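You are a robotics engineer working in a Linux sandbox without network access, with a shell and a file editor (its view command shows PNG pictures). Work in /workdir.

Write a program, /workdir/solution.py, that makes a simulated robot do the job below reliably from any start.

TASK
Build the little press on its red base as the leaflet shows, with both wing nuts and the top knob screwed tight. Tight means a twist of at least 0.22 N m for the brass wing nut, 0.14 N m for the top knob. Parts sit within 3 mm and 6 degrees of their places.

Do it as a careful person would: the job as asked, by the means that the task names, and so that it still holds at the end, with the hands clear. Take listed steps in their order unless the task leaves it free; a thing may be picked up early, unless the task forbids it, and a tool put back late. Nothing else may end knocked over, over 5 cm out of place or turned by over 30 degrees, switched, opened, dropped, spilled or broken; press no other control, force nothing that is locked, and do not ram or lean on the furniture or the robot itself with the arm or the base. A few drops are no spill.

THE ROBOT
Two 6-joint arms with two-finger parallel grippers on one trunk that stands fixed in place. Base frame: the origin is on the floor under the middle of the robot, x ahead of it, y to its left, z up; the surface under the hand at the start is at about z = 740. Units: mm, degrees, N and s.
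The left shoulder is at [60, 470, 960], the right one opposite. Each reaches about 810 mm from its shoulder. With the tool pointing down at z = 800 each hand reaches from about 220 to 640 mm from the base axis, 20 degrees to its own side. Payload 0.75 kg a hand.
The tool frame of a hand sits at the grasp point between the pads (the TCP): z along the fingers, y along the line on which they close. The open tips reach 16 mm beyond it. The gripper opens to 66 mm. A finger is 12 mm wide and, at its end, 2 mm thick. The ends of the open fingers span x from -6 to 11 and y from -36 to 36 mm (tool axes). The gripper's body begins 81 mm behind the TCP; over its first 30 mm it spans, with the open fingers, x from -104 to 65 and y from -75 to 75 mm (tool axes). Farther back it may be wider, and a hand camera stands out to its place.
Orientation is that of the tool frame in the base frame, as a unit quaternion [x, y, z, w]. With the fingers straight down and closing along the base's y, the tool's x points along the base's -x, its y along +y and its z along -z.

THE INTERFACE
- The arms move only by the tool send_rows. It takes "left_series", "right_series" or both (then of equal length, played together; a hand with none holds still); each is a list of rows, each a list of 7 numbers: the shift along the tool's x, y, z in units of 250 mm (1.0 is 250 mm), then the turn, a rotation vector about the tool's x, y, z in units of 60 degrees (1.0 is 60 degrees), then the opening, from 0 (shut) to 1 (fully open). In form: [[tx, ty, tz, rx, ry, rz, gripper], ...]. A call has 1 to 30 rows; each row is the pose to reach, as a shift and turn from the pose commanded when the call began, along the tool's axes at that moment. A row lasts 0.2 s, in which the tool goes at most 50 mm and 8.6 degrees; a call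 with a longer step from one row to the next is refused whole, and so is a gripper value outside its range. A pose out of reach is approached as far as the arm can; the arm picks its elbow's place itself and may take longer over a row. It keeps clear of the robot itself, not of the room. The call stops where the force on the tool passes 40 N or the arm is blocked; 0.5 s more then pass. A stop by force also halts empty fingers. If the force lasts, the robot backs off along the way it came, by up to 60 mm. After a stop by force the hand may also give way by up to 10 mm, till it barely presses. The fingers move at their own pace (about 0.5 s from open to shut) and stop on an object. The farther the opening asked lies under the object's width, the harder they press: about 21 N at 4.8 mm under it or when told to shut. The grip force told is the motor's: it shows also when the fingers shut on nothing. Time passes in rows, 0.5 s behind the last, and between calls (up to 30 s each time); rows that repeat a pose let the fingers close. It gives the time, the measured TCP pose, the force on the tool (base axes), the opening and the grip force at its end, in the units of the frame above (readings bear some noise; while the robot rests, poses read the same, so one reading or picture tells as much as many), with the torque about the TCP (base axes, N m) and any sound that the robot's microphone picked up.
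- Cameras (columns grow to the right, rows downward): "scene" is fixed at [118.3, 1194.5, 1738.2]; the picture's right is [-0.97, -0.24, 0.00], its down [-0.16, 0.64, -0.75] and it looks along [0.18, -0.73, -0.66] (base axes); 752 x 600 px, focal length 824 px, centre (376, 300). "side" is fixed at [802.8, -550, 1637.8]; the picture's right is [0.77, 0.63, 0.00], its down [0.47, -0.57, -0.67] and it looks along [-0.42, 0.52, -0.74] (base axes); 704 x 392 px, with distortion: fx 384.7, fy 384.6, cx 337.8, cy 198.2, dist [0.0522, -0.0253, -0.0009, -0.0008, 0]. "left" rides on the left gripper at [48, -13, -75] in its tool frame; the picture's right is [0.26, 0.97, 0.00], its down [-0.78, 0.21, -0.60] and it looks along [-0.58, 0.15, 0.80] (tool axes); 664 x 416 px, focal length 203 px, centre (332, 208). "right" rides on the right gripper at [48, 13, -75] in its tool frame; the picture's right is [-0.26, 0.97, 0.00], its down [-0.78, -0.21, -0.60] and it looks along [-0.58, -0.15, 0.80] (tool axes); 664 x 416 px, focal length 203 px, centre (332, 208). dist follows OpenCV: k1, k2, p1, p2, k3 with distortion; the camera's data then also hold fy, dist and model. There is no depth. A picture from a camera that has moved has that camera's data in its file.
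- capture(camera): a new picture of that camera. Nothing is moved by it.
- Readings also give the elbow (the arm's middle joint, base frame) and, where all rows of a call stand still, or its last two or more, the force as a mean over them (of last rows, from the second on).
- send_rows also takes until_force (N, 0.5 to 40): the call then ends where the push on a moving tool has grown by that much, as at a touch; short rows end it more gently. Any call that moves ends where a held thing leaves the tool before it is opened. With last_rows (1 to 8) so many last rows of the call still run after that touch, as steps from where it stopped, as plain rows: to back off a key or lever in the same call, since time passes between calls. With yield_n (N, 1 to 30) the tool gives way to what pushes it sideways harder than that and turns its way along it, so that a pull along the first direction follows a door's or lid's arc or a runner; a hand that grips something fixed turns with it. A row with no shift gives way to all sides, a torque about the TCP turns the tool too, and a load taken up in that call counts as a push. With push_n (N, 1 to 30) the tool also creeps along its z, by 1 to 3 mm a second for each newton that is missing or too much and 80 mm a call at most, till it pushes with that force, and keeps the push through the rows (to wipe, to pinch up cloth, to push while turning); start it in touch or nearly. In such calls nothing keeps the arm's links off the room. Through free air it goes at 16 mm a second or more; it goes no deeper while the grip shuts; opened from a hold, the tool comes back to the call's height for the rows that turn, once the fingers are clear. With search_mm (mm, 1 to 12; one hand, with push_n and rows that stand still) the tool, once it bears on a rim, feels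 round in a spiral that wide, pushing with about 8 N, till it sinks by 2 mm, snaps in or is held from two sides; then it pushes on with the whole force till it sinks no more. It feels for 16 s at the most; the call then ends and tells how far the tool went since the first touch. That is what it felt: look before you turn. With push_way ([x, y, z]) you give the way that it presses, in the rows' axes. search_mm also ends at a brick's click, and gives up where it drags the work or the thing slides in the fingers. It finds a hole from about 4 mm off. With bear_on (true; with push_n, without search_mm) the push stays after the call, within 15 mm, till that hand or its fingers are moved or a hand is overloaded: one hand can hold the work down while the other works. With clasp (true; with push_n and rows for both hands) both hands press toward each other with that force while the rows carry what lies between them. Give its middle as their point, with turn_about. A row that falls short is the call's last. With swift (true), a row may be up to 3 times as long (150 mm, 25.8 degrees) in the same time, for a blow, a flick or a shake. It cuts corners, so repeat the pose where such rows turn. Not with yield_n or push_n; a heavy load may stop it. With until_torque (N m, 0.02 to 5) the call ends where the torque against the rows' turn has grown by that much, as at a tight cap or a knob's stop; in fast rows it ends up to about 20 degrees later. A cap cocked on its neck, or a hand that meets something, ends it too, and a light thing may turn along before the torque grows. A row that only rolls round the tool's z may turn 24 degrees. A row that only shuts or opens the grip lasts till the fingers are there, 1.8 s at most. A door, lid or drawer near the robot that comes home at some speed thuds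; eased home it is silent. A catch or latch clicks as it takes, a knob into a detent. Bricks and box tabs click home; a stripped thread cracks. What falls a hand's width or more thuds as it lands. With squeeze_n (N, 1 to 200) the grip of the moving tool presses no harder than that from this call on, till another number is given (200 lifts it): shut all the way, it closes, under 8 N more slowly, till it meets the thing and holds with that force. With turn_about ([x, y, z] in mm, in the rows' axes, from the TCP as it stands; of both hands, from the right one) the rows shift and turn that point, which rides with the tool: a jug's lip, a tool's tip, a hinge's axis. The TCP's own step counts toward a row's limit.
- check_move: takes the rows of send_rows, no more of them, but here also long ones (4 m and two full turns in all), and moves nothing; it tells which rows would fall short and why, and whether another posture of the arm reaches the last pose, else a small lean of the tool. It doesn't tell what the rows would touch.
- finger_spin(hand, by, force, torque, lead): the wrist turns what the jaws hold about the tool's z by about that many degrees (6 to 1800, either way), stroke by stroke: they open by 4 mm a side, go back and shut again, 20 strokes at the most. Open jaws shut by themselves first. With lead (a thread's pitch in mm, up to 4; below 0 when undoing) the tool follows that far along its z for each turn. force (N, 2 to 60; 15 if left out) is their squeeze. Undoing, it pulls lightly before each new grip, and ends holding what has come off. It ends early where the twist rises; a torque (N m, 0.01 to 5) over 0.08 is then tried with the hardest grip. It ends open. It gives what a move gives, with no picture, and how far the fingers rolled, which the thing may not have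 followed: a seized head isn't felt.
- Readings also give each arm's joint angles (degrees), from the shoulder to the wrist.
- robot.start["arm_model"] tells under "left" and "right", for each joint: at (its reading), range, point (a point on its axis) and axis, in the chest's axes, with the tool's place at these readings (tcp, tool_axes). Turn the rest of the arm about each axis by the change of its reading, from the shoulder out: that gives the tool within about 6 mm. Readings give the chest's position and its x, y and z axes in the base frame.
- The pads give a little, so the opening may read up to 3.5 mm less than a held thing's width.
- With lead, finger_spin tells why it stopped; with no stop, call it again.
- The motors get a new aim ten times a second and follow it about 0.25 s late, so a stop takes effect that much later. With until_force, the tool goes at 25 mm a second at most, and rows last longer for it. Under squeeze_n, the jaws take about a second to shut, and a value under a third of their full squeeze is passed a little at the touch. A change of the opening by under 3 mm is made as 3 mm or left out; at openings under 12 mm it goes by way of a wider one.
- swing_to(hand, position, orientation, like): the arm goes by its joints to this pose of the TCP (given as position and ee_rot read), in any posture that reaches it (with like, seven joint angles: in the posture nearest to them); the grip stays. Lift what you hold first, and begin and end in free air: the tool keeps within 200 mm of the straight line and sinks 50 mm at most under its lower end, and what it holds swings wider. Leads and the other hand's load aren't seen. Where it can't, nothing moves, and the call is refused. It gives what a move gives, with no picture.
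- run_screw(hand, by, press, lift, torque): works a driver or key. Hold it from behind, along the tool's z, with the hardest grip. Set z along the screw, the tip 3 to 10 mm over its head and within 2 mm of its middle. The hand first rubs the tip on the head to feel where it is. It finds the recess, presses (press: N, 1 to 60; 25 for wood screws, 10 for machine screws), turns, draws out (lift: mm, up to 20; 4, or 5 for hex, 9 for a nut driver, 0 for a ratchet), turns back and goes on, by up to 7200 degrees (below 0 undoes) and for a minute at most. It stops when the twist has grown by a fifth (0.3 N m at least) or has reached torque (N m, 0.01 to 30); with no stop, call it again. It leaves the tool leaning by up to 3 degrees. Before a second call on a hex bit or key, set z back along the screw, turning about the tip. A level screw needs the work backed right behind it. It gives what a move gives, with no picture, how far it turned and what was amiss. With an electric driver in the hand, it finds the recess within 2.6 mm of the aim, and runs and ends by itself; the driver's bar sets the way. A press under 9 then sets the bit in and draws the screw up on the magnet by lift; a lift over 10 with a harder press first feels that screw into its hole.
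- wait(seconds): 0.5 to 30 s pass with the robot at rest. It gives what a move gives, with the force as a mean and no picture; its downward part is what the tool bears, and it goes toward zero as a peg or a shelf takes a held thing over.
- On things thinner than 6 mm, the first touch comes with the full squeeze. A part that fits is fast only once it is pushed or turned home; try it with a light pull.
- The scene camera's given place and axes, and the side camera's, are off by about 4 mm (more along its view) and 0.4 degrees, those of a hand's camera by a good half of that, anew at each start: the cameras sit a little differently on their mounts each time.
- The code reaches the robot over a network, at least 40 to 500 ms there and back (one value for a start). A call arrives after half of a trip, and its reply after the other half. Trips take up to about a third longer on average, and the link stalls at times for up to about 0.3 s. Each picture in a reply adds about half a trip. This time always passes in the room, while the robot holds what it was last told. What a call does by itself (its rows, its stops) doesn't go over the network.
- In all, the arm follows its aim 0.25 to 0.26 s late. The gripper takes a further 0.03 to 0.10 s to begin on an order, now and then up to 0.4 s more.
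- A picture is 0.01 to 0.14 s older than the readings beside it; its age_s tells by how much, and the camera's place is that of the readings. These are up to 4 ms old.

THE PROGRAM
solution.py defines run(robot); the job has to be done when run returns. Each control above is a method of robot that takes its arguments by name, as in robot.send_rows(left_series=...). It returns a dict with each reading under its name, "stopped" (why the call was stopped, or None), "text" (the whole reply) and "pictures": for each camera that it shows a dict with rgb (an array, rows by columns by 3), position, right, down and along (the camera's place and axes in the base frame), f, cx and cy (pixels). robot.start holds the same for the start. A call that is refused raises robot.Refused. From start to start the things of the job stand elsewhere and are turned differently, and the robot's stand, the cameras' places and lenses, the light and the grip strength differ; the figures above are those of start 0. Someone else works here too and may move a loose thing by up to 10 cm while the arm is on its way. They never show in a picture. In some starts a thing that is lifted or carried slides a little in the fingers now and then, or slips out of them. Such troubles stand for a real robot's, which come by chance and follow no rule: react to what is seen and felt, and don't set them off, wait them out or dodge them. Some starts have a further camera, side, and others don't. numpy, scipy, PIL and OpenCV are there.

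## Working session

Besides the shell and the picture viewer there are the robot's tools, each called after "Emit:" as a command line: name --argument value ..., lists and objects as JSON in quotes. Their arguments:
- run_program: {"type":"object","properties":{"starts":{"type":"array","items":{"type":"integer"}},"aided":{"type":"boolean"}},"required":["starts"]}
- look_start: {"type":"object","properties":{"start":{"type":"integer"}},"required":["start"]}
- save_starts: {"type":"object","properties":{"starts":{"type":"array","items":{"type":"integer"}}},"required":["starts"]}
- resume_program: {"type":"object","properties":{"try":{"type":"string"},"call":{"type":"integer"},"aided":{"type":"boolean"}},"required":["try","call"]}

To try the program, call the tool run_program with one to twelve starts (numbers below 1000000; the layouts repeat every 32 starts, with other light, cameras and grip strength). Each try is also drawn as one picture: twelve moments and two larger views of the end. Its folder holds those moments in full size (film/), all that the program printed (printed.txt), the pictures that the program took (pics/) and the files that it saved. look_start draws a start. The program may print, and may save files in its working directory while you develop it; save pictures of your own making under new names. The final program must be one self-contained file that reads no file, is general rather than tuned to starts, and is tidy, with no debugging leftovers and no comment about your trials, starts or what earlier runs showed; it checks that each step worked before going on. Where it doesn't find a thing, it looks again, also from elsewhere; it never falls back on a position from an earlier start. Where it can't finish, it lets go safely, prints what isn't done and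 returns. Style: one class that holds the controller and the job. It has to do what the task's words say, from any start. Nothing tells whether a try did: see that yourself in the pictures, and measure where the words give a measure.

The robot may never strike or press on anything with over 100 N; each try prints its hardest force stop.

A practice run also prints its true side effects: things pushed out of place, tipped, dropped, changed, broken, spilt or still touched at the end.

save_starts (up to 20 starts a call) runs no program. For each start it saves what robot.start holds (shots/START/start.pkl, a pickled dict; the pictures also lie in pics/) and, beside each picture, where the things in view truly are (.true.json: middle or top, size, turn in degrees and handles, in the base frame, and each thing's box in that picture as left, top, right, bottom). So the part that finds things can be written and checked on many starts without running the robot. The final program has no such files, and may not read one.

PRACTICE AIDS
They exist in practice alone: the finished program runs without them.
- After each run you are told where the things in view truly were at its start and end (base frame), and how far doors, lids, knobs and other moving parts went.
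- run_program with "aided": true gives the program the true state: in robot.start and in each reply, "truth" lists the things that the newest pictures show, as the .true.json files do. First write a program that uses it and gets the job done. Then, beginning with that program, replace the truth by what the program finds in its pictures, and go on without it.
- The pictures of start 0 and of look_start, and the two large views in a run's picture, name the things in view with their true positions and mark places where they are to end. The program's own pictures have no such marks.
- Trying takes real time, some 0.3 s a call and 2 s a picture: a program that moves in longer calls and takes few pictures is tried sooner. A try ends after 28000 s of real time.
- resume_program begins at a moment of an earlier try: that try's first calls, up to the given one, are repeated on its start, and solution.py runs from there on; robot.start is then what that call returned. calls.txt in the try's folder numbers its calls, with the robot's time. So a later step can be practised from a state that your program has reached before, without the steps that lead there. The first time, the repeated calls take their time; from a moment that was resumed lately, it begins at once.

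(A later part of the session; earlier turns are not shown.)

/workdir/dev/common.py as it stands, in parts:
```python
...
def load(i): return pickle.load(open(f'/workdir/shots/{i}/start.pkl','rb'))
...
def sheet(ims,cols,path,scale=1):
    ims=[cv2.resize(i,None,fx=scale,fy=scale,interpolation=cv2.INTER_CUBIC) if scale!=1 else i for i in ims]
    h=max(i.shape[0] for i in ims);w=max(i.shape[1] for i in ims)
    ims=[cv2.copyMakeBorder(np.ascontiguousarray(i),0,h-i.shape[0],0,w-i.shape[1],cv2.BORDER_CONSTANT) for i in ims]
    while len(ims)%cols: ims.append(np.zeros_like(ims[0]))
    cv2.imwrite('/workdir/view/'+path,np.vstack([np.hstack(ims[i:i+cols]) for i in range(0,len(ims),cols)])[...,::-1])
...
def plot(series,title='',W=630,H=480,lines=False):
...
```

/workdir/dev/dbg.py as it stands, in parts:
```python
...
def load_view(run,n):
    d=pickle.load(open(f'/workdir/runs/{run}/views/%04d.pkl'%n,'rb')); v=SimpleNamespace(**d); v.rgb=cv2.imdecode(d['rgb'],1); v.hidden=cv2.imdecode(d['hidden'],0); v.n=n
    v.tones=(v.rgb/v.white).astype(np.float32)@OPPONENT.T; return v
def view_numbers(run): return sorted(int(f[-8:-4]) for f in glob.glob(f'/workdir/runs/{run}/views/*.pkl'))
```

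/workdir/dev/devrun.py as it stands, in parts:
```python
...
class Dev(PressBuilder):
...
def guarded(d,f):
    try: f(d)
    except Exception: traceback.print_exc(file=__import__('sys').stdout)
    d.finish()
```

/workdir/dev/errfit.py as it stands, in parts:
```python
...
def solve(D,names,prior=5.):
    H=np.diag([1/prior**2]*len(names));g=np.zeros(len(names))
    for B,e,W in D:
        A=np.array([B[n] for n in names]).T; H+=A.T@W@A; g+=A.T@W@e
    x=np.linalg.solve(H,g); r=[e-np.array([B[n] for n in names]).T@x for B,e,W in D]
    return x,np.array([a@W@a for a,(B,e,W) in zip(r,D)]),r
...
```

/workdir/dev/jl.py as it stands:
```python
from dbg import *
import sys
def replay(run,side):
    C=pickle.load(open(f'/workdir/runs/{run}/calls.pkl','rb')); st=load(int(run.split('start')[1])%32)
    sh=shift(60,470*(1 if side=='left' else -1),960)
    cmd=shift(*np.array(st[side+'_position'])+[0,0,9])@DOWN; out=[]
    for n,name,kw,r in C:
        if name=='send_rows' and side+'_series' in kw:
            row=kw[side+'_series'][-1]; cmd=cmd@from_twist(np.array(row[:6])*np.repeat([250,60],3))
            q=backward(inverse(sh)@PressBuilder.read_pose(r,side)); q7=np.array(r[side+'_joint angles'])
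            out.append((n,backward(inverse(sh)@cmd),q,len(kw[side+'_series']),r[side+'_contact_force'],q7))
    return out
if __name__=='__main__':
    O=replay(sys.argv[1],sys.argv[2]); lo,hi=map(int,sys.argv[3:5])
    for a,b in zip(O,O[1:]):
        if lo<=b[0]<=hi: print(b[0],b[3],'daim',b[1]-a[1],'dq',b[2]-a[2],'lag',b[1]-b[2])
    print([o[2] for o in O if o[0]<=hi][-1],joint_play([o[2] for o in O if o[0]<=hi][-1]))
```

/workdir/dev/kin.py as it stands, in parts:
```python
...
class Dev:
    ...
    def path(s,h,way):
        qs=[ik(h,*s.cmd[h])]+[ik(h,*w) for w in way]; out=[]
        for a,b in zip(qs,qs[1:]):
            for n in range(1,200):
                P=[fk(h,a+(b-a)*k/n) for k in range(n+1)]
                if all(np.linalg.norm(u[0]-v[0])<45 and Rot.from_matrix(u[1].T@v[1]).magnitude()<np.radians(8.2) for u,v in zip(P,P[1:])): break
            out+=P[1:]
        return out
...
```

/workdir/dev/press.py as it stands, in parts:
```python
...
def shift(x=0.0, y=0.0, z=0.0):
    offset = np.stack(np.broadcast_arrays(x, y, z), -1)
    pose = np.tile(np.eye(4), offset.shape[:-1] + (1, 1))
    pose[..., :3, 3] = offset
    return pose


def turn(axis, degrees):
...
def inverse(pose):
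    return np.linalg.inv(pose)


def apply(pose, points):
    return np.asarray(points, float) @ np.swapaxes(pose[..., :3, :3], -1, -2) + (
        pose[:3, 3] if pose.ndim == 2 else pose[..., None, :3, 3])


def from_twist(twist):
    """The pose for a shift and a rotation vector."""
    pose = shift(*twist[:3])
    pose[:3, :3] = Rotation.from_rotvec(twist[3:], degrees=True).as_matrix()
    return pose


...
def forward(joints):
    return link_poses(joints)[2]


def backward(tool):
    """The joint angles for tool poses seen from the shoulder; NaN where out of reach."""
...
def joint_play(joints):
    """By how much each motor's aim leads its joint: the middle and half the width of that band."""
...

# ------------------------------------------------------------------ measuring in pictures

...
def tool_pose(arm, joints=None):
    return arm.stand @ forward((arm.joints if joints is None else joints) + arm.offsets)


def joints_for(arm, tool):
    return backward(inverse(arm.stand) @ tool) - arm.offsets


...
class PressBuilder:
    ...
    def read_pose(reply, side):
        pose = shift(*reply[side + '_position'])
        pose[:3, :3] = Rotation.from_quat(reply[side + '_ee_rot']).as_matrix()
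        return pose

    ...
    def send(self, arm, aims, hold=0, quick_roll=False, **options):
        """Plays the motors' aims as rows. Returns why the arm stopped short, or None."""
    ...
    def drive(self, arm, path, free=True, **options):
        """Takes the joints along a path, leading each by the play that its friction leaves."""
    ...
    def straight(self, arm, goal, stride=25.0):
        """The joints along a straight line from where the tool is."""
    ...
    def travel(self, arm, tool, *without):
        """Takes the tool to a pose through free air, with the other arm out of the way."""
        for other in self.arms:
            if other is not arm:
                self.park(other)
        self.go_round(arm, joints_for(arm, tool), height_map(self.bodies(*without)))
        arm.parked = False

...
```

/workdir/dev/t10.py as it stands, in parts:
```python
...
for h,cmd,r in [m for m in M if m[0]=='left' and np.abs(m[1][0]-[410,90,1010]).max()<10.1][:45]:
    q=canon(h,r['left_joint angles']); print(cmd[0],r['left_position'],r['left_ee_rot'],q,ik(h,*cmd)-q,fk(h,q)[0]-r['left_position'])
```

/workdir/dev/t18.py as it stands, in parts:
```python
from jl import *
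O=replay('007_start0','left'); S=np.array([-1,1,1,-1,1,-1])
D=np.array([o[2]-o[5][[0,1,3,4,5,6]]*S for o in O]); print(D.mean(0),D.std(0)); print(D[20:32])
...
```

```bash
cd /workdir/dev; cat > t19.py <<'E'
from jl import *
O={o[0]:o for o in replay('007_start0','left')}
for n in view_numbers('007_start0'):
    v=load_view('007_start0',n)
    if getattr(v,'side','')=='left' and n-1 in O: print(n,O[n-1][3],v.joints-O[n-1][2])
C=pickle.load(open(f'/workdir/runs/008_start0/calls.pkl','rb'))
sh=shift(60,470,960); cmd=O[26-1][1]; cmd=sh@forward(cmd); last=None
for n,name,kw,r in C:
    row=kw['left_series'][-1]; cmd=cmd@from_twist(np.array(row[:6])*np.repeat([250,60],3))
    q=backward(inverse(sh)@PressBuilder.read_pose(r,'left')); aim=backward(inverse(sh)@cmd)
    if n<46 or 55<n<64 or n>90: print(n,len(kw['left_series']),r['time_s'],aim-q,r['left_contact_force'],r['left_ft_torque'])
E
python3 t19.py
```

```text
17 20 [-0.02 -0.03  0.04  0.   -0.05  0.05]
19 27 [ 0.09 -0.02 -0.04 -0.1   0.23  0.19]
22 12 [ 0.11  0.07 -0.29  0.    0.46  0.14]
24 24 [ 0.05 -0.15  0.18 -0.24 -0.07  0.19]
26 10 [ 0.09 -0.06  0.07 -0.22  0.18  0.07]
59 15 [ 0.08 -0.1   0.14 -0.19 -0.02  0.3 ]
61 2 [ 0.06 -0.1   0.15 -0.13 -0.06  0.06]
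66 1 [ 0.14 -0.1   0.1  -0.18  0.09  0.21]
68 15 [-0.   -0.16  0.3  -0.11 -0.21  0.03]
73 1 [ 0.06 -0.15  0.26 -0.18 -0.16  0.13]
78 1 [ 0.06 -0.19  0.49 -0.22 -0.15  0.22]
88 1 [ 0.04 -0.27  0.44 -0.18 -0.21  0.17]
91 3 [ 0.02 -0.21  0.34 -0.08 -0.17  0.09]
27 9 76.1 [-0.27 -1.9  -1.28  0.3   0.82 -0.52] [16.1, -16.6, 1.5] [0.16, 0.24, 0.03]
28 2 77.1 [-0.09 -1.99 -0.74  0.28  0.48 -0.46] [16.5, -16.9, 0.6] [0.14, 0.23, -0.02]
29 2 78.1 [ 0.08 -1.81 -0.44  0.1   0.21 -0.28] [13.1, -13.6, 3.4] [0.21, 0.19, -0.01]
30 2 79.0 [-0.09 -1.82 -0.79  0.07  0.89  0.07] [15.0, -14.2, 1.3] [0.13, 0.27, 0.03]
31 2 80.0 [-0.08 -1.73 -1.04  0.35  0.9  -0.21] [14.8, -15.6, 0.9] [0.16, 0.26, 0.04]
32 2 81.0 [-0.   -1.68 -1.52  0.01  1.12 -0.23] [15.7, -16.6, 0.6] [0.19, 0.22, 0.02]
33 2 82.0 [-0.26 -1.61 -1.59  0.25  1.16 -0.18] [15.9, -16.6, 1.5] [0.13, 0.24, -0.01]
34 2 82.9 [-0.23 -1.62 -1.21  0.15  0.77 -0.1 ] [14.4, -14.4, 2.2] [0.19, 0.28, 0.0]
35 2 83.9 [ 0.01 -1.39 -0.92 -0.04  0.5  -0.11] [11.4, -13.1, 2.5] [0.24, 0.16, 0.04]
36 2 84.9 [ 0.08 -1.4  -1.2  -0.15  0.9  -0.05] [12.6, -12.9, 1.8] [0.22, 0.2, 0.01]
37 2 85.8 [-0.32 -0.33 -0.86 -0.14  0.54 -0.22] [1.2, -1.9, 4.7] [0.32, 0.11, 0.04]
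38 2 86.8 [-0.39  0.15 -1.81 -0.02  1.17 -0.39] [2.8, -2.5, 4.9] [0.3, 0.13, -0.06]
39 2 87.8 [-0.13  0.23 -1.92 -0.35  1.21 -0.28] [1.8, -1.5, 4.3] [0.29, 0.13, -0.02]
40 2 88.8 [-0.04  0.03 -2.22 -0.06  1.31 -0.24] [-2.9, 3.4, -1.1] [-0.08, -0.25, -0.07]
41 2 90.1 [-0.01 -0.5  -0.88 -0.18  0.87 -0.19] [-0.8, 0.7, 3.4] [0.26, 0.07, 0.01]
42 2 91.2 [-0.07 -0.26 -1.43 -0.15  1.14 -0.26] [-6.0, 6.4, -0.7] [0.01, -0.18, -0.05]
43 2 92.2 [-0.09 -0.16 -1.18 -0.05  0.8  -0.19] [3.4, -2.2, 4.9] [0.31, 0.11, 0.0]
44 2 93.1 [ 0.03 -0.28 -1.45 -0.48  0.92  0.17] [4.9, -3.9, 5.0] [0.27, 0.11, -0.02]
45 2 94.1 [-0.42 -0.19 -1.42  0.06  1.14 -0.58] [1.7, -1.3, 5.1] [0.27, 0.1, -0.09]
56 5 108.9 [-0.07  0.09 -1.7  -0.17  0.88 -0.1 ] [-2.7, 2.7, 3.4] [0.15, 0.03, -0.02]
57 5 110.5 [-0.02  0.08 -1.68 -0.04  1.22 -0.35] [2.4, -1.9, 5.5] [0.32, 0.15, 0.0]
58 5 112.2 [ 0.05  0.37 -2.55 -0.12  1.64  0.11] [-6.3, 6.7, 0.5] [-0.1, -0.19, 0.01]
59 5 113.8 [-0.07 -0.04 -1.6   0.03  1.01 -0.22] [1.8, -1.4, 5.0] [0.3, 0.11, -0.03]
60 5 115.4 [-0.16  0.16 -1.73 -0.18  1.05 -0.26] [2.0, -1.9, 4.7] [0.29, 0.13, -0.03]
61 5 117.0 [ 0.03  0.12 -1.83 -0.23  1.27 -0.01] [1.9, -1.7, 4.1] [0.33, 0.14, -0.05]
62 5 118.7 [-0.03  0.09 -1.74  0.11  1.22 -0.07] [-2.0, 2.5, 1.7] [0.08, 0.01, 0.0]
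63 5 120.2 [-0.03 -0.11 -1.35 -0.1   0.96 -0.37] [2.2, -1.4, 4.7] [0.27, 0.13, 0.03]
91 12 193.3 [-0.17 -0.2  -1.19 -0.01  0.82 -0.15] [1.4, -2.8, 4.1] [0.35, 0.1, -0.02]
92 12 196.5 [-0.08 -0.4  -1.45  0.1   1.02 -0.11] [2.5, -2.3, 3.3] [0.12, 0.18, 0.01]
93 12 199.5 [-0.18  0.02 -1.71  0.15  1.2  -0.24] [-0.3, 1.4, 3.0] [0.07, 0.12, 0.02]
94 12 202.5 [-0.11  0.2  -1.89  0.04  1.23 -0.43] [1.4, -1.9, 4.8] [0.3, 0.16, -0.03]
95 12 205.5 [-0.14 -0.48 -1.32 -0.1   0.69  0.01] [-4.5, 5.8, 0.8] [0.24, 0.12, 0.01]
96 12 208.5 [-0.11 -0.17 -1.41 -0.19  1.19 -0.1 ] [-2.1, 2.5, 1.9] [0.1, -0.04, -0.05]
97 12 211.4 [-0.15  0.17 -1.75 -0.29  1.3  -0.33] [0.8, -1.3, 4.8] [0.24, 0.14, -0.01]
98 12 214.4 [-0.1   0.06 -1.89 -0.31  1.46 -0.06] [-4.1, 4.7, 0.8] [0.0, -0.12, -0.01]
99 12 217.4 [-0.19 -0.2  -1.25  0.08  0.83 -0.05] [-1.7, 2.6, 2.6] [0.1, -0.08, -0.04]
```

```bash
cd /workdir/dev; cat > t19.py <<'E'
from jl import *
O={o[0]:o for o in replay('007_start0','left')}
C=pickle.load(open(f'/workdir/runs/008_start0/calls.pkl','rb'))
sh=shift(60,470,960); cmd=O[26-1][1]; cmd=sh@forward(cmd); last=None;S=np.array([-1,1,1,-1,1,-1])
for n,name,kw,r in C:
    row=kw['left_series'][-1]; cmd=cmd@from_twist(np.array(row[:6])*np.repeat([250,60],3))
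    q=backward(inverse(sh)@PressBuilder.read_pose(r,'left')); aim=backward(inverse(sh)@cmd); q7=np.array(r['left_joint angles'])[[0,1,3,4,5,6]]*S
    F=np.array(r['left_contact_force']); M=np.array(r['left_ft_torque'])
    T=forward(q); Jt=np.array([np.r_[(forward(q+np.eye(6)[k]*.01)[:3,3]-T[:3,3])/1000/np.radians(.01),Rotation.from_matrix(forward(q+np.eye(6)[k]*.01)[:3,:3]@T[:3,:3].T).as_rotvec()/np.radians(.01)] for k in range(6)])
    if n<46 or 55<n<74 or n>90: print(n,len(kw['left_series']),aim-q7,'tau',Jt@np.r_[F,M],'tip',(cmd@shift(*FINGERTIP))[:3,3]-(sh@T@shift(*FINGERTIP))[:3,3])
print(load(0)['pictures']['left']['position'],load(0)['pictures']['left']['right'])
E
python3 t19.py
```

```text
27 9 [-0.26 -2.06 -1.04  0.22  0.75 -0.66] tau [ 0.17 -1.32 -5.32  0.01 -4.33 -0.04] tip [ 1.   -3.46 25.87]
28 2 [-0.05 -2.09 -0.74  0.23  0.47 -0.4 ] tau [ 0.2  -0.8  -5.11  0.04 -4.43  0.01] tip [ 1.69 -1.63 23.86]
29 2 [ 0.13 -1.92 -0.44  0.03  0.26 -0.15] tau [ 0.09 -2.18 -4.93  0.08 -3.55  0.02] tip [ 2.21 -0.71 20.54]
30 2 [-0.11 -1.98 -0.55  0.11  0.78 -0.01] tau [ 0.76 -1.02 -4.61  0.17 -3.83 -0.04] tip [ 0.11 -1.02 22.26]
31 2 [-0.1  -1.81 -1.05  0.32  0.95 -0.3 ] tau [ 0.05 -0.87 -4.72 -0.04 -3.98 -0.05] tip [ 1.64 -1.02 22.82]
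32 2 [-0.03 -1.85 -1.35 -0.02  0.99 -0.33] tau [ 0.01 -0.75 -4.95  0.   -4.24 -0.02] tip [ 1.97 -2.1  24.93]
33 2 [-0.32 -1.79 -1.37  0.2   1.09 -0.3 ] tau [ 0.07 -1.29 -5.31 -0.02 -4.33  0.  ] tip [ 0.84 -3.34 24.62]
34 2 [-0.16 -1.68 -1.22  0.04  0.87 -0.13] tau [ 0.3  -1.52 -4.87  0.07 -3.76 -0.  ] tip [ 0.73 -3.34 22.82]
35 2 [ 0.04 -1.55 -0.69 -0.03  0.37 -0.26] tau [-0.39 -1.6  -4.31 -0.06 -3.22 -0.03] tip [ 1.75 -1.95 18.92]
36 2 [ 0.11 -1.48 -1.17 -0.17  1.04 -0.06] tau [ 0.15 -1.25 -4.25  0.09 -3.32 -0.  ] tip [ 1.73 -1.48 20.38]
37 2 [-0.26 -0.4  -0.78 -0.18  0.58 -0.25] tau [-0.21 -2.41 -1.74  0.08 -0.3  -0.01] tip [-1.7  -3.64  7.94]
38 2 [-0.33  0.06 -1.67 -0.06  1.2  -0.3 ] tau [ 0.11 -2.54 -2.13  0.2  -0.61  0.09] tip [-1.03 -4.67  8.46]
39 2 [-0.13  0.12 -1.92 -0.41  1.25 -0.26] tau [ 0.13 -2.19 -1.64  0.18 -0.31  0.04] tip [ 0.12 -3.92  8.13]
40 2 [-0.01 -0.16 -2.05 -0.08  1.25 -0.32] tau [0.06 0.48 1.1  0.17 0.69 0.09] tip [ 2.2  -3.28 11.85]
41 2 [ 0.04 -0.47 -1.   -0.18  0.99 -0.12] tau [-0.05 -1.69 -0.68  0.12  0.32  0.02] tip [-0.21 -0.85  9.55]
42 2 [-0.06 -0.37 -1.35 -0.19  1.14 -0.3 ] tau [-0.03  0.44  1.99  0.13  1.63  0.07] tip [ 0.09 -1.97 10.22]
43 2 [-0.11 -0.33 -1.   -0.1   0.79 -0.3 ] tau [ 0.55 -2.56 -2.17  0.34 -0.65  0.03] tip [ 0.34 -2.04  7.98]
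44 2 [ 0.06 -0.44 -1.25 -0.49  0.93  0.19] tau [ 0.48 -2.68 -2.71  0.31 -1.13  0.05] tip [ 0.55 -2.65 10.68]
45 2 [-0.39 -0.42 -1.11  0.03  0.95 -0.57] tau [ 0.1  -2.68 -1.9   0.2  -0.34  0.11] tip [-1.93 -3.78  9.49]
56 5 [-0.02 -0.04 -1.56 -0.18  0.88 -0.2 ] tau [-0.07 -1.74 -0.19  0.07  0.76  0.04] tip [ 1.35 -3.39  8.48]
57 5 [ 0.03 -0.08 -1.47 -0.03  1.07 -0.39] tau [ 0.25 -2.85 -2.16  0.22 -0.47  0.03] tip [ 1.12 -1.63  8.34]
58 5 [ 0.1   0.28 -2.45 -0.11  1.69  0.02] tau [ 0.02 -0.35  1.6   0.06  1.59 -0.  ] tip [ 2.63 -2.67 10.25]
59 5 [-0.03 -0.16 -1.58  0.05  1.06 -0.25] tau [ 0.17 -2.6  -1.87  0.22 -0.33  0.06] tip [ 1.35 -2.26  9.19]
60 5 [-0.2   0.13 -1.78 -0.14  1.16 -0.34] tau [ 0.04 -2.42 -1.87  0.16 -0.42  0.06] tip [ 0.29 -3.56  7.87]
61 5 [-0.03 -0.07 -1.64 -0.17  1.11 -0.15] tau [ 0.07 -2.05 -1.59  0.19 -0.32  0.08] tip [ 1.19 -2.11  8.76]
62 5 [-0.04 -0.04 -1.61  0.02  1.28 -0.05] tau [ 0.15 -0.86  0.17  0.1   0.63  0.01] tip [ 1.61 -1.53  8.6 ]
63 5 [-0.04 -0.12 -1.35 -0.1   1.02 -0.37] tau [ 0.39 -2.44 -1.83  0.24 -0.38 -0.01] tip [ 0.73 -1.74  8.35]
64 5 [-0.07 -0.54 -0.78 -0.12  0.75 -0.25] tau [-0.21 -2.18 -1.72  0.07 -0.43  0.03] tip [-0.65 -1.58  8.84]
65 5 [-0.06 -0.36 -1.12 -0.18  1.01 -0.17] tau [ 0.11 -1.88 -0.96  0.17  0.11  0.03] tip [-0.13 -1.65  8.53]
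66 5 [ 0.06 -0.61 -0.56 -0.    0.34 -0.22] tau [ 0.31 -1.56 -0.78  0.23  0.21  0.04] tip [ 1.23 -0.64  8.58]
67 5 [ 0.15 -0.52 -0.63 -0.22  0.4   0.17] tau [ 0.13 -2.52 -1.89  0.15 -0.4   0.02] tip [ 1.63 -0.42  7.95]
68 5 [-0.07  0.08 -1.5  -0.26  0.91 -0.23] tau [-0.16 -2.22 -1.32  0.09 -0.02  0.07] tip [ 0.91 -3.    7.37]
69 5 [ 0.08  0.71 -2.58 -0.07  1.58 -0.27] tau [ 0.09 -2.19 -1.73  0.19 -0.39  0.07] tip [ 2.94 -2.89  6.62]
70 5 [-0.01  0.2  -1.21 -0.06  0.55 -0.23] tau [-0.03 -1.91 -1.4   0.1  -0.24  0.04] tip [ 1.8  -2.24  4.54]
71 5 [ 0.21 -0.91  0.16 -0.45  0.09  0.29] tau [ 0.16 -3.17 -2.41  0.23 -0.57  0.06] tip [-0.02  0.56  7.99]
72 5 [-0.26 -0.75 -0.43 -0.01  0.54 -0.28] tau [ 0.24 -2.72 -2.05  0.25 -0.46  0.03] tip [-1.71 -1.63  8.53]
73 11 [-0.05 -1.41 -1.34  0.02  0.8  -0.36] tau [ 0.71  0.79 -0.49  0.22 -0.71  0.  ] tip [ 1.97 -2.96 20.5 ]
91 12 [-0.23 -0.29 -1.1   0.1   0.82 -0.24] tau [-0.54 -2.07 -1.69  0.01 -0.42  0.06] tip [-0.11 -2.46  8.49]
92 12 [-0.08 -0.53 -1.3   0.03  0.91 -0.1 ] tau [ 0.15 -1.73 -1.62  0.01 -0.58 -0.02] tip [ 1.1  -1.79 11.88]
93 12 [-0.15 -0.13 -1.57  0.13  1.13 -0.25] tau [ 0.45 -1.56 -0.62  0.11  0.26 -0.02] tip [ 0.56 -2.47  9.04]
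94 12 [-0.13  0.07 -1.78 -0.02  1.3  -0.37] tau [-0.2  -2.44 -1.79  0.06 -0.31  0.05] tip [ 1.17 -2.62  8.36]
95 12 [-0.18 -0.64 -1.14 -0.15  0.59  0.02] tau [ 0.42 -0.05  1.55  0.2   1.67  0.01] tip [ 0.63 -3.34 12.12]
96 12 [-0.12 -0.24 -1.33 -0.22  1.21 -0.2 ] tau [ 0.06 -0.99  0.1   0.14  0.61  0.07] tip [-0.49 -2.05  9.15]
97 12 [-0.18  0.07 -1.71 -0.27  1.31 -0.38] tau [-0.19 -2.49 -1.66  0.03 -0.2   0.03] tip [-0.56 -3.15  7.7 ]
98 12 [-0.09 -0.16 -1.57 -0.33  1.27 -0.11] tau [ 0.13 -0.42  0.99  0.13  1.12  0.02] tip [-0.2  -2.93  9.55]
99 12 [-0.13 -0.39 -0.98  0.07  0.65  0.01] tau [ 0.27 -1.41 -0.2   0.24  0.53  0.06] tip [ 0.17 -2.47  8.77]
[ 276.1  252.6 1207.3] [-0.26  0.97  0.01]
```

```bash
cd /workdir/dev; cat > t19.py <<'E'
from jl import *
O={o[0]:o for o in replay('007_start0','left')}
C=pickle.load(open(f'/workdir/runs/008_start0/calls.pkl','rb'))
sh=shift(60,470,960); cmd=O[26-1][1]; cmd=sh@forward(cmd); last=None;S=np.array([-1,1,1,-1,1,-1]); R=[]
for n,name,kw,r in C:
    row=kw['left_series'][-1]; cmd=cmd@from_twist(np.array(row[:6])*np.repeat([250,60],3))
    q=backward(inverse(sh)@PressBuilder.read_pose(r,'left')); aim=backward(inverse(sh)@cmd); q7=np.array(r['left_joint angles'])[[0,1,3,4,5,6]]*S
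    R.append(np.r_[n,aim-q7,r['left_contact_force'],r['left_ft_torque'],aim,q7])
R=np.array(R); lag=R[:,1:7]; FT=R[:,7:13]; aim=R[:,13:19]; q=R[:,19:25]
for j in range(6):
    A=np.c_[FT,np.ones(len(R))]; c=np.linalg.lstsq(A,lag[:,j],rcond=None)[0]; print(j,lag[:,j].std(),(lag[:,j]-A@c).std(),c)
m=(R[:,0]>36)&((R[:,0]<73)|(R[:,0]>90))
print(np.corrcoef(lag[m].T)); print(np.corrcoef(lag[m].T,aim[m].T)[:6,6:])
ims=[plot([(R[:,0],lag[:,j])],'lag %d'%j,lines=True) for j in range(6)]
sheet(ims,3,'a.png')
E
python3 t19.py
```

```text
0 0.12472091269998764 0.11888133729920244 [-0.   -0.   -0.01 -0.01 -0.12  0.46 -0.02]
1 0.6633947201054733 0.28166310128748057 [-0.08  0.    0.17 -0.71  0.33 -2.89 -0.75]
2 0.532272719351626 0.45992898041510816 [ 0.13  0.09  0.03  1.4  -1.71  4.81 -1.55]
3 0.1570485371574975 0.1260648653909157 [ 0.   -0.01 -0.01 -0.43  0.25  0.39 -0.01]
4 0.32210618272864916 0.2948717189643259 [-0.06 -0.05  0.03 -1.21  0.49 -2.33  1.06]
5 0.17542077787864194 0.16378480258655065 [-0.02 -0.01 -0.01 -0.18  0.27  0.45 -0.12]
[[ 1.   -0.05  0.12 -0.31 -0.14  0.62]
 [-0.05  1.   -0.89  0.12  0.77 -0.39]
 [ 0.12 -0.89  1.   -0.16 -0.92  0.37]
 [-0.31  0.12 -0.16  1.    0.15 -0.38]
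 [-0.14  0.77 -0.92  0.15  1.   -0.38]
 [ 0.62 -0.39  0.37 -0.38 -0.38  1.  ]]
[[ 0.11  0.04 -0.26 -0.14 -0.05  0.04]
 [ 0.31 -0.05  0.44 -0.02  0.23  0.1 ]
 [-0.18  0.05 -0.46  0.01 -0.19 -0.22]
 [ 0.01 -0.27  0.13 -0.02 -0.13  0.05]
 [ 0.08 -0.05  0.43  0.06  0.22  0.15]
 [-0.19  0.02 -0.28 -0.27 -0.09 -0.13]]
```

View /workdir/view/a.png

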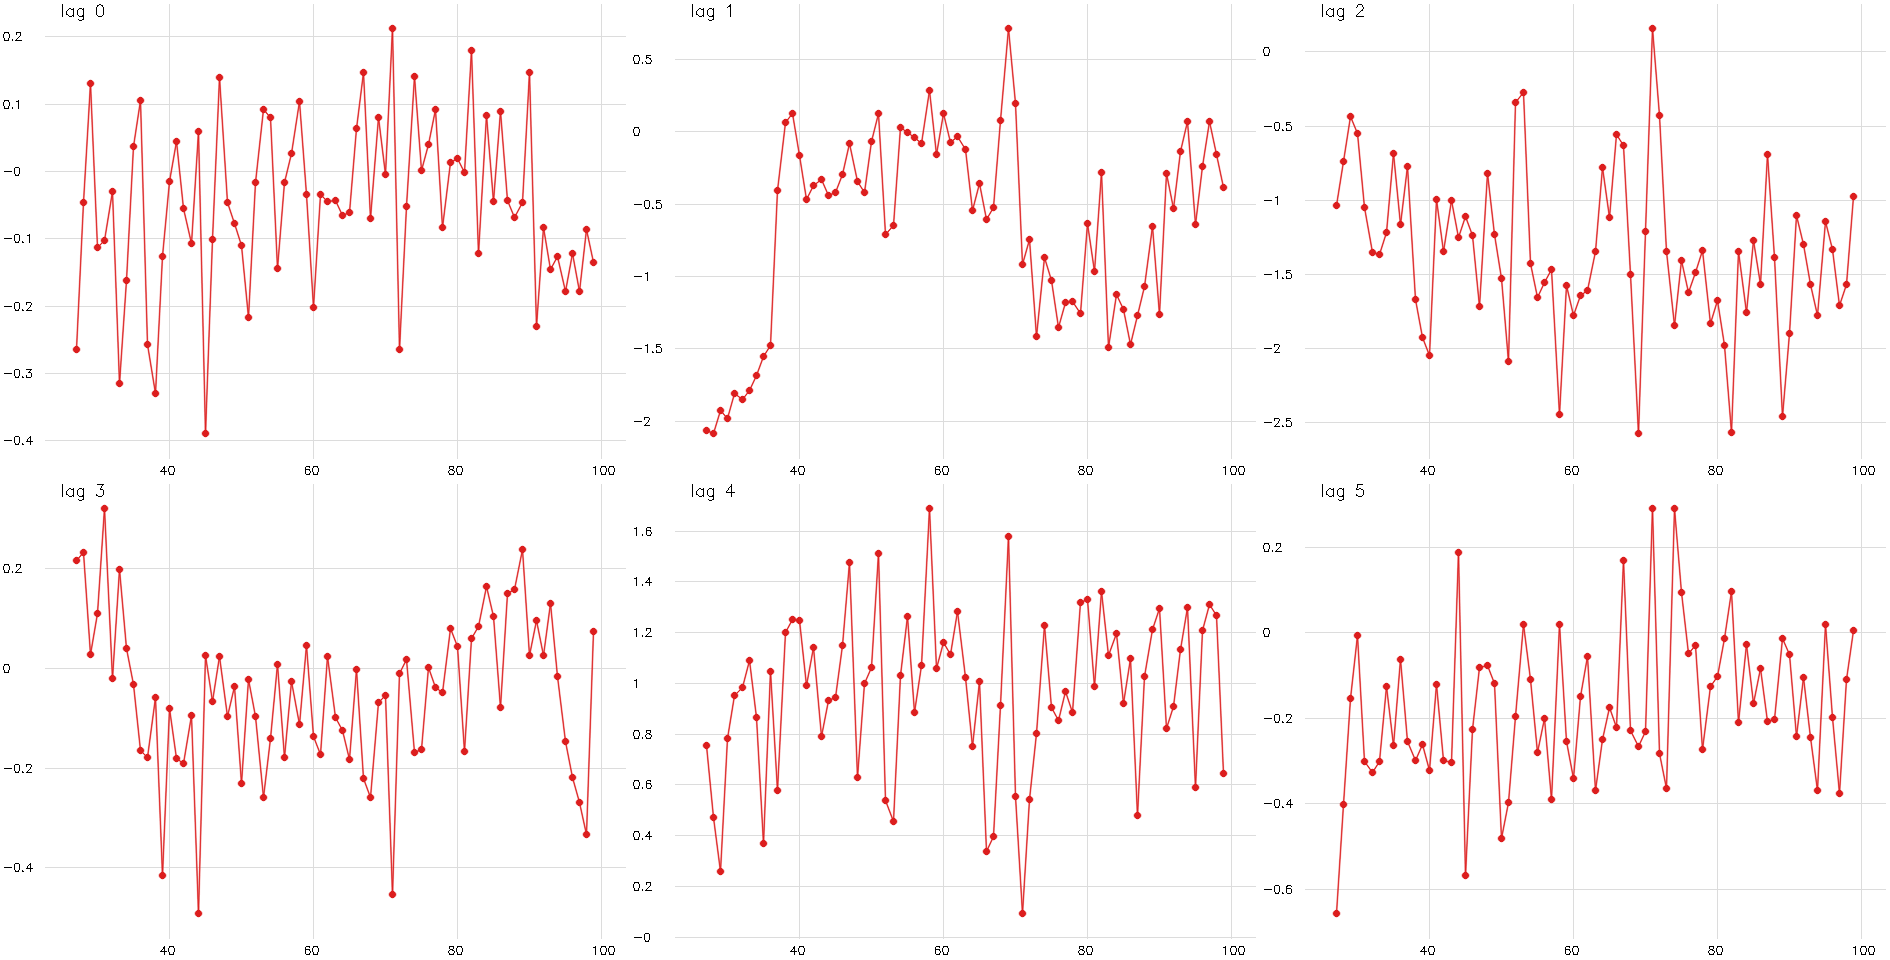

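```bash
cd /workdir; cat > solution.py <<'E'
import sys; sys.path.insert(0,'/workdir/dev')
from devrun import *
def job(d):
    a=d.arms[0]; r=d.robot
    d.travel(a,shift(450,60,960)@turn(Z,-46)@turn(Y,-15)@DOWN)
    def go(name,rows,n):
        P=[];F=[]
        for k in range(n):
            T=forward(a.aim); seq=[]
            for v in rows: seq.append(backward(shift(*turn(Z,-46)[:3,:3]@v)@T))
            d.send(a,seq); P.append(turn(Z,46)[:3,:3]@((forward(a.joints)@shift(*FINGERTIP))[:3,3]-(forward(a.aim)@shift(*FINGERTIP))[:3,3])); F.append(turn(Z,46)[:3,:3]@a.reply['left_contact_force'])
        P=np.array(P); F=np.array(F); print(name)
        for k in range(3): print('   ',P[:,k].round(1),F[:,k].round(0))
    z=lambda v:np.array([0,0,v])
    go('down 5',[z(-5)],3)
    go('zero',[z(0)],8)
    go('zero x5',[z(0)]*5,4)
    go('down .5',[z(-.5)],14)
    go('down 2',[z(-2)],10)
    go('down 2 in 4',[z(-.5*k) for k in (1,2,3,4)],8)
    go('up20 down20 hold3',[z(20),z(0),z(0),z(0),z(0)],8)
    go('up20 down20 taper',[z(20),z(8),z(4),z(2),z(1),z(.5),z(0)],8)
    go('side .5',[np.array([0,.5,0])],12)
    go('out .5',[np.array([-.5,0,0])],14)
def run(robot): guarded(Dev(robot,'007_start0/ck_cal'),job)
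E
```

```text
(no output)
```

Emit:
resume_program --try "007_start0" --call 26

```text
start 0: the program ran to its end; ended at 169 s after 90 calls; force stops 0; side effects: none; picture: runs/009_start0/film.png
truly, at the start (base frame, mm): drain plate middle [471.0, 288.0, 753.0], turned -15.0 degrees; stave panel middle [270.0, 28.0, 780.0], turned -128.0 degrees; stave panel middle [517.0, 142.0, 780.0], turned -66.0 degrees; stave panel middle [296.0, 545.0, 780.0], turned 10.0 degrees; stave panel middle [285.0, 105.0, 780.0], turned -111.0 degrees; stave panel middle [258.0, 379.0, 780.0], turned 150.0 degrees; press hoop middle [361.0, -326.0, 748.0], turned -128.0 degrees; press beam middle [602.0, -274.0, 797.0], turned -86.0 degrees; hand wheel middle [476.0, -106.0, 746.0], turned 157.0 degrees; brass wing nut middle [377.0, -133.0, 749.0], turned 135.0 degrees; brass wing nut middle [549.0, 5.0, 749.0], turned -129.0 degrees; top knob middle [515.0, -244.0, 751.0], turned 50.0 degrees
truly, at the end (base frame, mm): drain plate middle [471.0, 288.0, 753.0], turned -15.0 degrees; stave panel middle [270.0, 28.0, 780.0], turned -128.0 degrees; stave panel middle [517.0, 142.0, 780.0], turned -66.0 degrees; stave panel middle [296.0, 545.0, 780.0], turned 10.0 degrees; stave panel middle [285.0, 105.0, 780.0], turned -111.0 degrees; stave panel middle [258.0, 379.0, 780.0], turned 150.0 degrees; press hoop middle [361.0, -326.0, 748.0], turned -128.0 degrees; press beam middle [602.0, -274.0, 797.0], turned -86.0 degrees; hand wheel middle [476.0, -106.0, 746.0], turned 157.0 degrees; brass wing nut middle [377.0, -133.0, 749.0], turned 135.0 degrees; brass wing nut middle [549.0, 5.0, 749.0], turned -129.0 degrees; top knob middle [515.0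, -244.0, 751.0], turned 50.0 degrees; leaflet middle [762.0, 95.0, 873.0], turned -96.0 degrees
 -0.2 -0.3 -0.1 -0.1] [-2. -1.  0. -0. -0. -0. -0.  0.]
    [-18.4 -18.3 -18.2 -18.1 -18.  -17.9 -18.  -17.9] [0. 1. 0. 2. 2. 1. 1. 1.]
zero x5
    [-2.  -2.1 -2.1 -1.9] [14.  5.  6.  6.]
    [-0.2 -0.2 -0.2 -0.6] [ 1.  0. -1. -1.]
    [-17.7 -17.3 -17.  -16.7] [ 1. -1. -0. -1.]
down .5
    [-1.9 -1.3 -1.1 -1.1 -2.1 -2.2 -2.1 -2.  -1.6 -1.5 -1.6 -1.6 -1.  -1. ] [ 6. 16. 14. 13. 18. 12.  4.  3. 16. 15. 15. 11. 14. 12.]
    [-0.6 -0.6 -0.6 -0.6 -0.1 -0.2 -0.1 -0.2 -0.3 -0.3 -0.2 -0.3 -0.6 -0.6] [-0. -0. -1. -0.  0.  0.  0.  1. -0. -1.  0. -1. -0.  0.]
    [-16.1 -15.4 -14.8 -14.3 -16.7 -16.2 -15.6 -15.  -14.4 -14.1 -13.7 -13.2 -12.6 -12.2] [-0.  3.  2.  2.  2.  1. -1. -1.  2.  3.  2.  2.  3.  2.]
down 2
    [-0.9 -2.  -1.4 -1.6 -2.1 -2.  -1.9 -1.3 -1.5 -0.7] [11. 11. 11. 11. 11. 10. 10.  8.  2.  2.]
    [-0.3 -0.7 -0.7 -0.6 -0.6 -0.8 -0.5 -0.6 -0.6 -0.6] [ 0. -0. -0. -0. -0.  1.  0. -0. -0.  1.]
    [-11.1 -12.9 -11.4 -11.3 -12.  -11.   -9.8  -8.1  -7.4  -5.3] [3. 2. 2. 3. 3. 2. 3. 4. 3. 3.]
down 2 in 4
    [-1.7 -1.8 -1.5 -2.2 -1.5 -1.3 -1.1 -2. ] [6. 6. 5. 4. 2. 3. 2. 3.]
    [-0.7 -0.7 -0.7 -0.7 -0.7 -0.7 -0.7 -0.7] [-0. -1.  0. -0.  0. -1. -1.  0.]
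    [-6.5 -6.3 -5.2 -5.9 -4.2 -3.8 -3.  -3.9] [4. 5. 5. 4. 5. 5. 5. 5.]
up20 down20 hold3
    [-2.3 -1.6 -1.6 -1.5 -0.7 -2.5 -3.3 -3.1] [ 4.  3.  3.  2. -0.  8.  9.  7.]
    [-0.6 -0.6 -0.6 -0.6 -0.5 -0.7 -0.5 -0.5] [-0. -0.  0. -1. -0. -1.  0.  0.]
    [-4.7 -3.3 -2.7 -2.9 -3.3 -6.7 -8.9 -9. ] [4. 6. 4. 4. 3. 3. 4. 4.]
up20 down20 taper
    [-1.6 -1.7 -1.4 -1.9 -1.8 -2.2 -2.2 -1.9] [3. 7. 5. 6. 4. 8. 7. 7.]
    [-0.6 -0.6 -0.6 -0.5 -0.6 -0.5 -0.5 -0.4] [-0. -0. -0. -0. -1. -1. -0. -1.]
    [-6.2 -6.5 -5.7 -6.6 -6.5 -6.8 -7.2 -7. ] [4. 4. 4. 4. 4. 4. 4. 4.]
side .5
    [-1.9 -2.1 -2.1 -2.1 -2.3 -2.4 -2.3 -2.4 -2.3 -2.3 -2.3 -2.6] [ 6.  7.  3.  2.  4.  4.  6.  6. -2. -2. -2.  9.]
    [-0.8 -1.2 -1.  -1.5 -0.9 -1.3 -1.2 -1.5  0.2 -0.2 -0.6 -1.2] [-1. -0. -1. -0. -1. -1. -2. -1. -0. -1. -0. -0.]
    [-7.2 -7.5 -7.6 -7.6 -7.7 -7.8 -8.2 -8.4 -8.3 -8.4 -8.4 -9. ] [4. 4. 2. 3. 3. 3. 2. 4. 1. 1. 1. 4.]
out .5
    [-2.1 -2.7 -2.3 -3.  -3.2 -2.8 -3.3 -2.9 -3.6 -3.2 -3.4 -2.9 -3.5 -3. ] [ 8. 11. 10. 13. 13. 13. 16. 15. 18. 18. 19. 18. 20. 20.]
    [-1.1 -0.7 -0.6 -0.7 -0.5 -0.4 -0.5 -0.5 -0.1 -0.1 -0.3 -0.3 -0.2 -0.1] [-1. -1. -1.  0. -1. -0. -1. -1. -1. -1. -0. -1. -1. -2.]
    [ -9.1 -10.2 -10.3 -12.9 -13.9 -13.9 -15.5 -15.6 -17.7 -17.7 -18.9 -18.8 -19.8 -19.7] [ 3.  3.  2.  2.  0.  0.  0.  0. -0. -0. -0. -2. -1. -2.]
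```

```bash
cd /workdir; cat runs/009_start0/printed.txt
```

```text
down 5
    [-2.  -1.3 -1.5] [23. 23. 23.]
    [-0.   0.4 -0.1] [-0. -1. -0.]
    [-19.8 -19.1 -18.4] [2. 2. 2.]
zero
    [-1.5 -1.7 -1.6 -1.7 -1.7 -1.8 -1.9 -1.9] [22. 20. 19. 17. 18. 17. 16. 17.]
    [-0.1 -0.1 -0.1 -0.2 -0.2 -0.3 -0.1 -0.1] [-2. -1.  0. -0. -0. -0. -0.  0.]
    [-18.4 -18.3 -18.2 -18.1 -18.  -17.9 -18.  -17.9] [0. 1. 0. 2. 2. 1. 1. 1.]
zero x5
    [-2.  -2.1 -2.1 -1.9] [14.  5.  6.  6.]
    [-0.2 -0.2 -0.2 -0.6] [ 1.  0. -1. -1.]
    [-17.7 -17.3 -17.  -16.7] [ 1. -1. -0. -1.]
down .5
    [-1.9 -1.3 -1.1 -1.1 -2.1 -2.2 -2.1 -2.  -1.6 -1.5 -1.6 -1.6 -1.  -1. ] [ 6. 16. 14. 13. 18. 12.  4.  3. 16. 15. 15. 11. 14. 12.]
    [-0.6 -0.6 -0.6 -0.6 -0.1 -0.2 -0.1 -0.2 -0.3 -0.3 -0.2 -0.3 -0.6 -0.6] [-0. -0. -1. -0.  0.  0.  0.  1. -0. -1.  0. -1. -0.  0.]
    [-16.1 -15.4 -14.8 -14.3 -16.7 -16.2 -15.6 -15.  -14.4 -14.1 -13.7 -13.2 -12.6 -12.2] [-0.  3.  2.  2.  2.  1. -1. -1.  2.  3.  2.  2.  3.  2.]
down 2
    [-0.9 -2.  -1.4 -1.6 -2.1 -2.  -1.9 -1.3 -1.5 -0.7] [11. 11. 11. 11. 11. 10. 10.  8.  2.  2.]
    [-0.3 -0.7 -0.7 -0.6 -0.6 -0.8 -0.5 -0.6 -0.6 -0.6] [ 0. -0. -0. -0. -0.  1.  0. -0. -0.  1.]
    [-11.1 -12.9 -11.4 -11.3 -12.  -11.   -9.8  -8.1  -7.4  -5.3] [3. 2. 2. 3. 3. 2. 3. 4. 3. 3.]
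down 2 in 4
    [-1.7 -1.8 -1.5 -2.2 -1.5 -1.3 -1.1 -2. ] [6. 6. 5. 4. 2. 3. 2. 3.]
    [-0.7 -0.7 -0.7 -0.7 -0.7 -0.7 -0.7 -0.7] [-0. -1.  0. -0.  0. -1. -1.  0.]
    [-6.5 -6.3 -5.2 -5.9 -4.2 -3.8 -3.  -3.9] [4. 5. 5. 4. 5. 5. 5. 5.]
up20 down20 hold3
    [-2.3 -1.6 -1.6 -1.5 -0.7 -2.5 -3.3 -3.1] [ 4.  3.  3.  2. -0.  8.  9.  7.]
    [-0.6 -0.6 -0.6 -0.6 -0.5 -0.7 -0.5 -0.5] [-0. -0.  0. -1. -0. -1.  0.  0.]
    [-4.7 -3.3 -2.7 -2.9 -3.3 -6.7 -8.9 -9. ] [4. 6. 4. 4. 3. 3. 4. 4.]
up20 down20 taper
    [-1.6 -1.7 -1.4 -1.9 -1.8 -2.2 -2.2 -1.9] [3. 7. 5. 6. 4. 8. 7. 7.]
    [-0.6 -0.6 -0.6 -0.5 -0.6 -0.5 -0.5 -0.4] [-0. -0. -0. -0. -1. -1. -0. -1.]
    [-6.2 -6.5 -5.7 -6.6 -6.5 -6.8 -7.2 -7. ] [4. 4. 4. 4. 4. 4. 4. 4.]
side .5
    [-1.9 -2.1 -2.1 -2.1 -2.3 -2.4 -2.3 -2.4 -2.3 -2.3 -2.3 -2.6] [ 6.  7.  3.  2.  4.  4.  6.  6. -2. -2. -2.  9.]
    [-0.8 -1.2 -1.  -1.5 -0.9 -1.3 -1.2 -1.5  0.2 -0.2 -0.6 -1.2] [-1. -0. -1. -0. -1. -1. -2. -1. -0. -1. -0. -0.]
    [-7.2 -7.5 -7.6 -7.6 -7.7 -7.8 -8.2 -8.4 -8.3 -8.4 -8.4 -9. ] [4. 4. 2. 3. 3. 3. 2. 4. 1. 1. 1. 4.]
out .5
    [-2.1 -2.7 -2.3 -3.  -3.2 -2.8 -3.3 -2.9 -3.6 -3.2 -3.4 -2.9 -3.5 -3. ] [ 8. 11. 10. 13. 13. 13. 16. 15. 18. 18. 19. 18. 20. 20.]
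    [-1.1 -0.7 -0.6 -0.7 -0.5 -0.4 -0.5 -0.5 -0.1 -0.1 -0.3 -0.3 -0.2 -0.1] [-1. -1. -1.  0. -1. -0. -1. -1. -1. -1. -0. -1. -1. -2.]
    [ -9.1 -10.2 -10.3 -12.9 -13.9 -13.9 -15.5 -15.6 -17.7 -17.7 -18.9 -18.8 -19.8 -19.7] [ 3.  3.  2.  2.  0.  0.  0.  0. -0. -0. -0. -2. -1. -2.]
```

```bash
cd /workdir; cat > solution.py <<'E'
import sys; sys.path.insert(0,'/workdir/dev')
from devrun import *
def job(d):
    a=d.arms[0]; r=d.robot; rng=np.random.default_rng(1)
    T=shift(425,40,800)@turn(Z,-60)@turn(Y,-10)@DOWN
    d.travel(a,shift(z=30)@T)
    tip=lambda T:apply(T,FINGERTIP); RT=turn(Z,50)[:3,:3]
    def err(G): return tip(G)-tip(tool_pose(a))
    def cart(v): d.send(a,[backward(shift(*v)@forward(a.aim))])
    state={}
    def s_cart(G): cart(err(G)*[1,1,0])
    def s_wrist(G,ff):
        J=np.array([tip(tool_pose(a,a.joints+np.eye(6)[k]*.1))-tip(tool_pose(a)) for k in (3,4)]).T[:2]*10
        dq=np.zeros(6); dq[3:5]=np.linalg.solve(J,err(G)[:2]); half=joint_play(a.joints)[1]
        dq[np.abs(dq)<.06]=0
        sg=np.where(dq!=0,np.sign(dq),state['side']); aim=a.aim+dq+ff*(sg-state['side'])*half; state['side']=sg
        d.send(a,[aim])
    for name,f in (('cart',s_cart),('wrist0',lambda G:s_wrist(G,0)),('wrist.7',lambda G:s_wrist(G,.7))):
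        print(name)
        for k in range(4):
            G=shift(*rng.normal(0,2,2),0)@T
            d.drive(a,np.vstack([joints_for(a,shift(z=30)@T)]),free=True)
            q0=a.joints; d.drive(a,d.straight(a,G,8)); state['side']=np.sign(a.joints-q0); out=[RT@err(G)]
            for i in range(4): f(G); out.append(RT@err(G))
            for i in range(2): d.send(a,[backward(shift(z=-v)@forward(a.aim)) for v in(1.5,3)]); out.append(RT@err(G))
            print(*[o.round(1) for o in out],flush=True)
def run(robot): guarded(Dev(robot,'007_start0/ck_cal'),job)
E
```

```text
(no output)
```

Emit:
resume_program --try "007_start0" --call 26

```text
start 0: the program ran to its end; ended at 167 s after 97 calls; force stops 0; side effects: none; picture: runs/010_start0/film.png
truly, at the start (base frame, mm): drain plate middle [471.0, 288.0, 753.0], turned -15.0 degrees; stave panel middle [270.0, 28.0, 780.0], turned -128.0 degrees; stave panel middle [517.0, 142.0, 780.0], turned -66.0 degrees; stave panel middle [296.0, 545.0, 780.0], turned 10.0 degrees; stave panel middle [285.0, 105.0, 780.0], turned -111.0 degrees; stave panel middle [258.0, 379.0, 780.0], turned 150.0 degrees; press hoop middle [361.0, -326.0, 748.0], turned -128.0 degrees; press beam middle [602.0, -274.0, 797.0], turned -86.0 degrees; hand wheel middle [476.0, -106.0, 746.0], turned 157.0 degrees; brass wing nut middle [377.0, -133.0, 749.0], turned 135.0 degrees; brass wing nut middle [549.0, 5.0, 749.0], turned -129.0 degrees; top knob middle [515.0, -244.0, 751.0], turned 50.0 degrees
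truly, at the end (base frame, mm): drain plate middle [471.0, 288.0, 753.0], turned -15.0 degrees; stave panel middle [270.0, 28.0, 780.0], turned -128.0 degrees; stave panel middle [517.0, 142.0, 780.0], turned -66.0 degrees; stave panel middle [296.0, 545.0, 780.0], turned 10.0 degrees; stave panel middle [285.0, 105.0, 780.0], turned -111.0 degrees; stave panel middle [258.0, 379.0, 780.0], turned 150.0 degrees; press hoop middle [361.0, -326.0, 748.0], turned -128.0 degrees; press beam middle [602.0, -274.0, 797.0], turned -86.0 degrees; hand wheel middle [476.0, -106.0, 746.0], turned 157.0 degrees; brass wing nut middle [377.0, -133.0, 749.0], turned 135.0 degrees; brass wing nut middle [549.0, 5.0, 749.0], turned -129.0 degrees; top knob middle [515.0, -244.0, 751.0], turned 50.0 degrees; leaflet middle [762.0, 95.0, 873.0], turned -96.0 degrees
cart
[0.9 1.3 0.6] [ 1.4 -0.9  3.7] [ 0.6 -1.4  4.7] [ 0.6 -1.4  4.7] [ 0.4 -1.1  5.2] [ 0.8 -0.   8. ] [ 0.8 -0.2 10.9]
[ 1.8 -1.2  0. ] [2.9 0.2 3.9] [0.3 0.5 4.2] [-0.2  0.6  4.3] [-0.2  0.7  5.1] [0.1 0.7 7.3] [-0.4  0.7  9.4]
[ 0.3 -0.2 -0.7] [ 0.9 -0.2  0.6] [ 1.  -0.2  1.1] [ 0.8 -0.2  2.7] [-0.3 -0.3  3.5] [ 0.  -0.3  5.1] [-0.2 -0.5  7.6]
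[1.7 1.  1.6] [2.6 1.2 4.4] [0.5 1.6 5. ] [ 0.2 -0.2  5.5] [ 0.1 -0.3  5.5] [ 0.3 -0.2  6.6] [-0.  -0.4  9.2]
wrist0
[1.9 0.4 1.5] [1.  0.  2.5] [0.3 0.1 2.5] [0.5 0.1 4. ] [0.2 0.  4.5] [-1.6 -0.7  6.9] [-1.5 -1.   8.4]
[ 2.3 -1.6  3. ] [0.5 0.1 3.8] [0.6 0.2 4. ] [0.5 0.2 4.1] [-0.3  0.4  4.9] [-0.8  0.5  5.8] [-1.2  0.5  8.6]
[ 1.3 -0.7  2.2] [1.3 0.7 3.6] [1.8 0.7 5.3] [-0.8 -0.2  4.9] [-0.8 -0.2  5.1] [-0.9  0.   6.7] [-1.5 -0.   8. ]
[ 1.7 -1.1  2.7] [ 2.1 -1.3  5.3] [ 0.6 -0.5  8. ] [ 0.6 -0.5  8.1] [0.7 1.5 8. ] [0.6 1.4 8. ] [ 0.3  0.9 10.2]
wrist.7
[0.8 0.4 3.8] [-0.  -0.4  4.1] [0.8 0.5 6. ] [0.1 0.4 6.2] [0.3 0.4 6.3] [0.6 0.3 8.8] [ 0.4  0.1 10.2]
[ 0.9 -1.   2.2] [ 1.3 -0.9  3.7] [-0.2  1.1  3.8] [-0.2  0.7  4. ] [-0.3 -1.7  4.2] [-0.6 -1.9  6.4] [-0.7 -2.1  9.2]
[ 1.5 -0.4  3.6] [1.1 0.  7. ] [1.2 0.6 6.9] [ 1.1 -1.   7.3] [-0.6  0.   6.8] [-1.2  1.4  7.2] [-1.4  1.2 10.8]
[3.2 1.1 3.3] [ 1.4 -0.3  3.9] [ 1.4 -0.4  6.5] [ 0.5 -0.2  6.5] [-0.6 -0.4  6.5] [-1.1  0.6  7.2] [-1.4  1.1  9.6]
```

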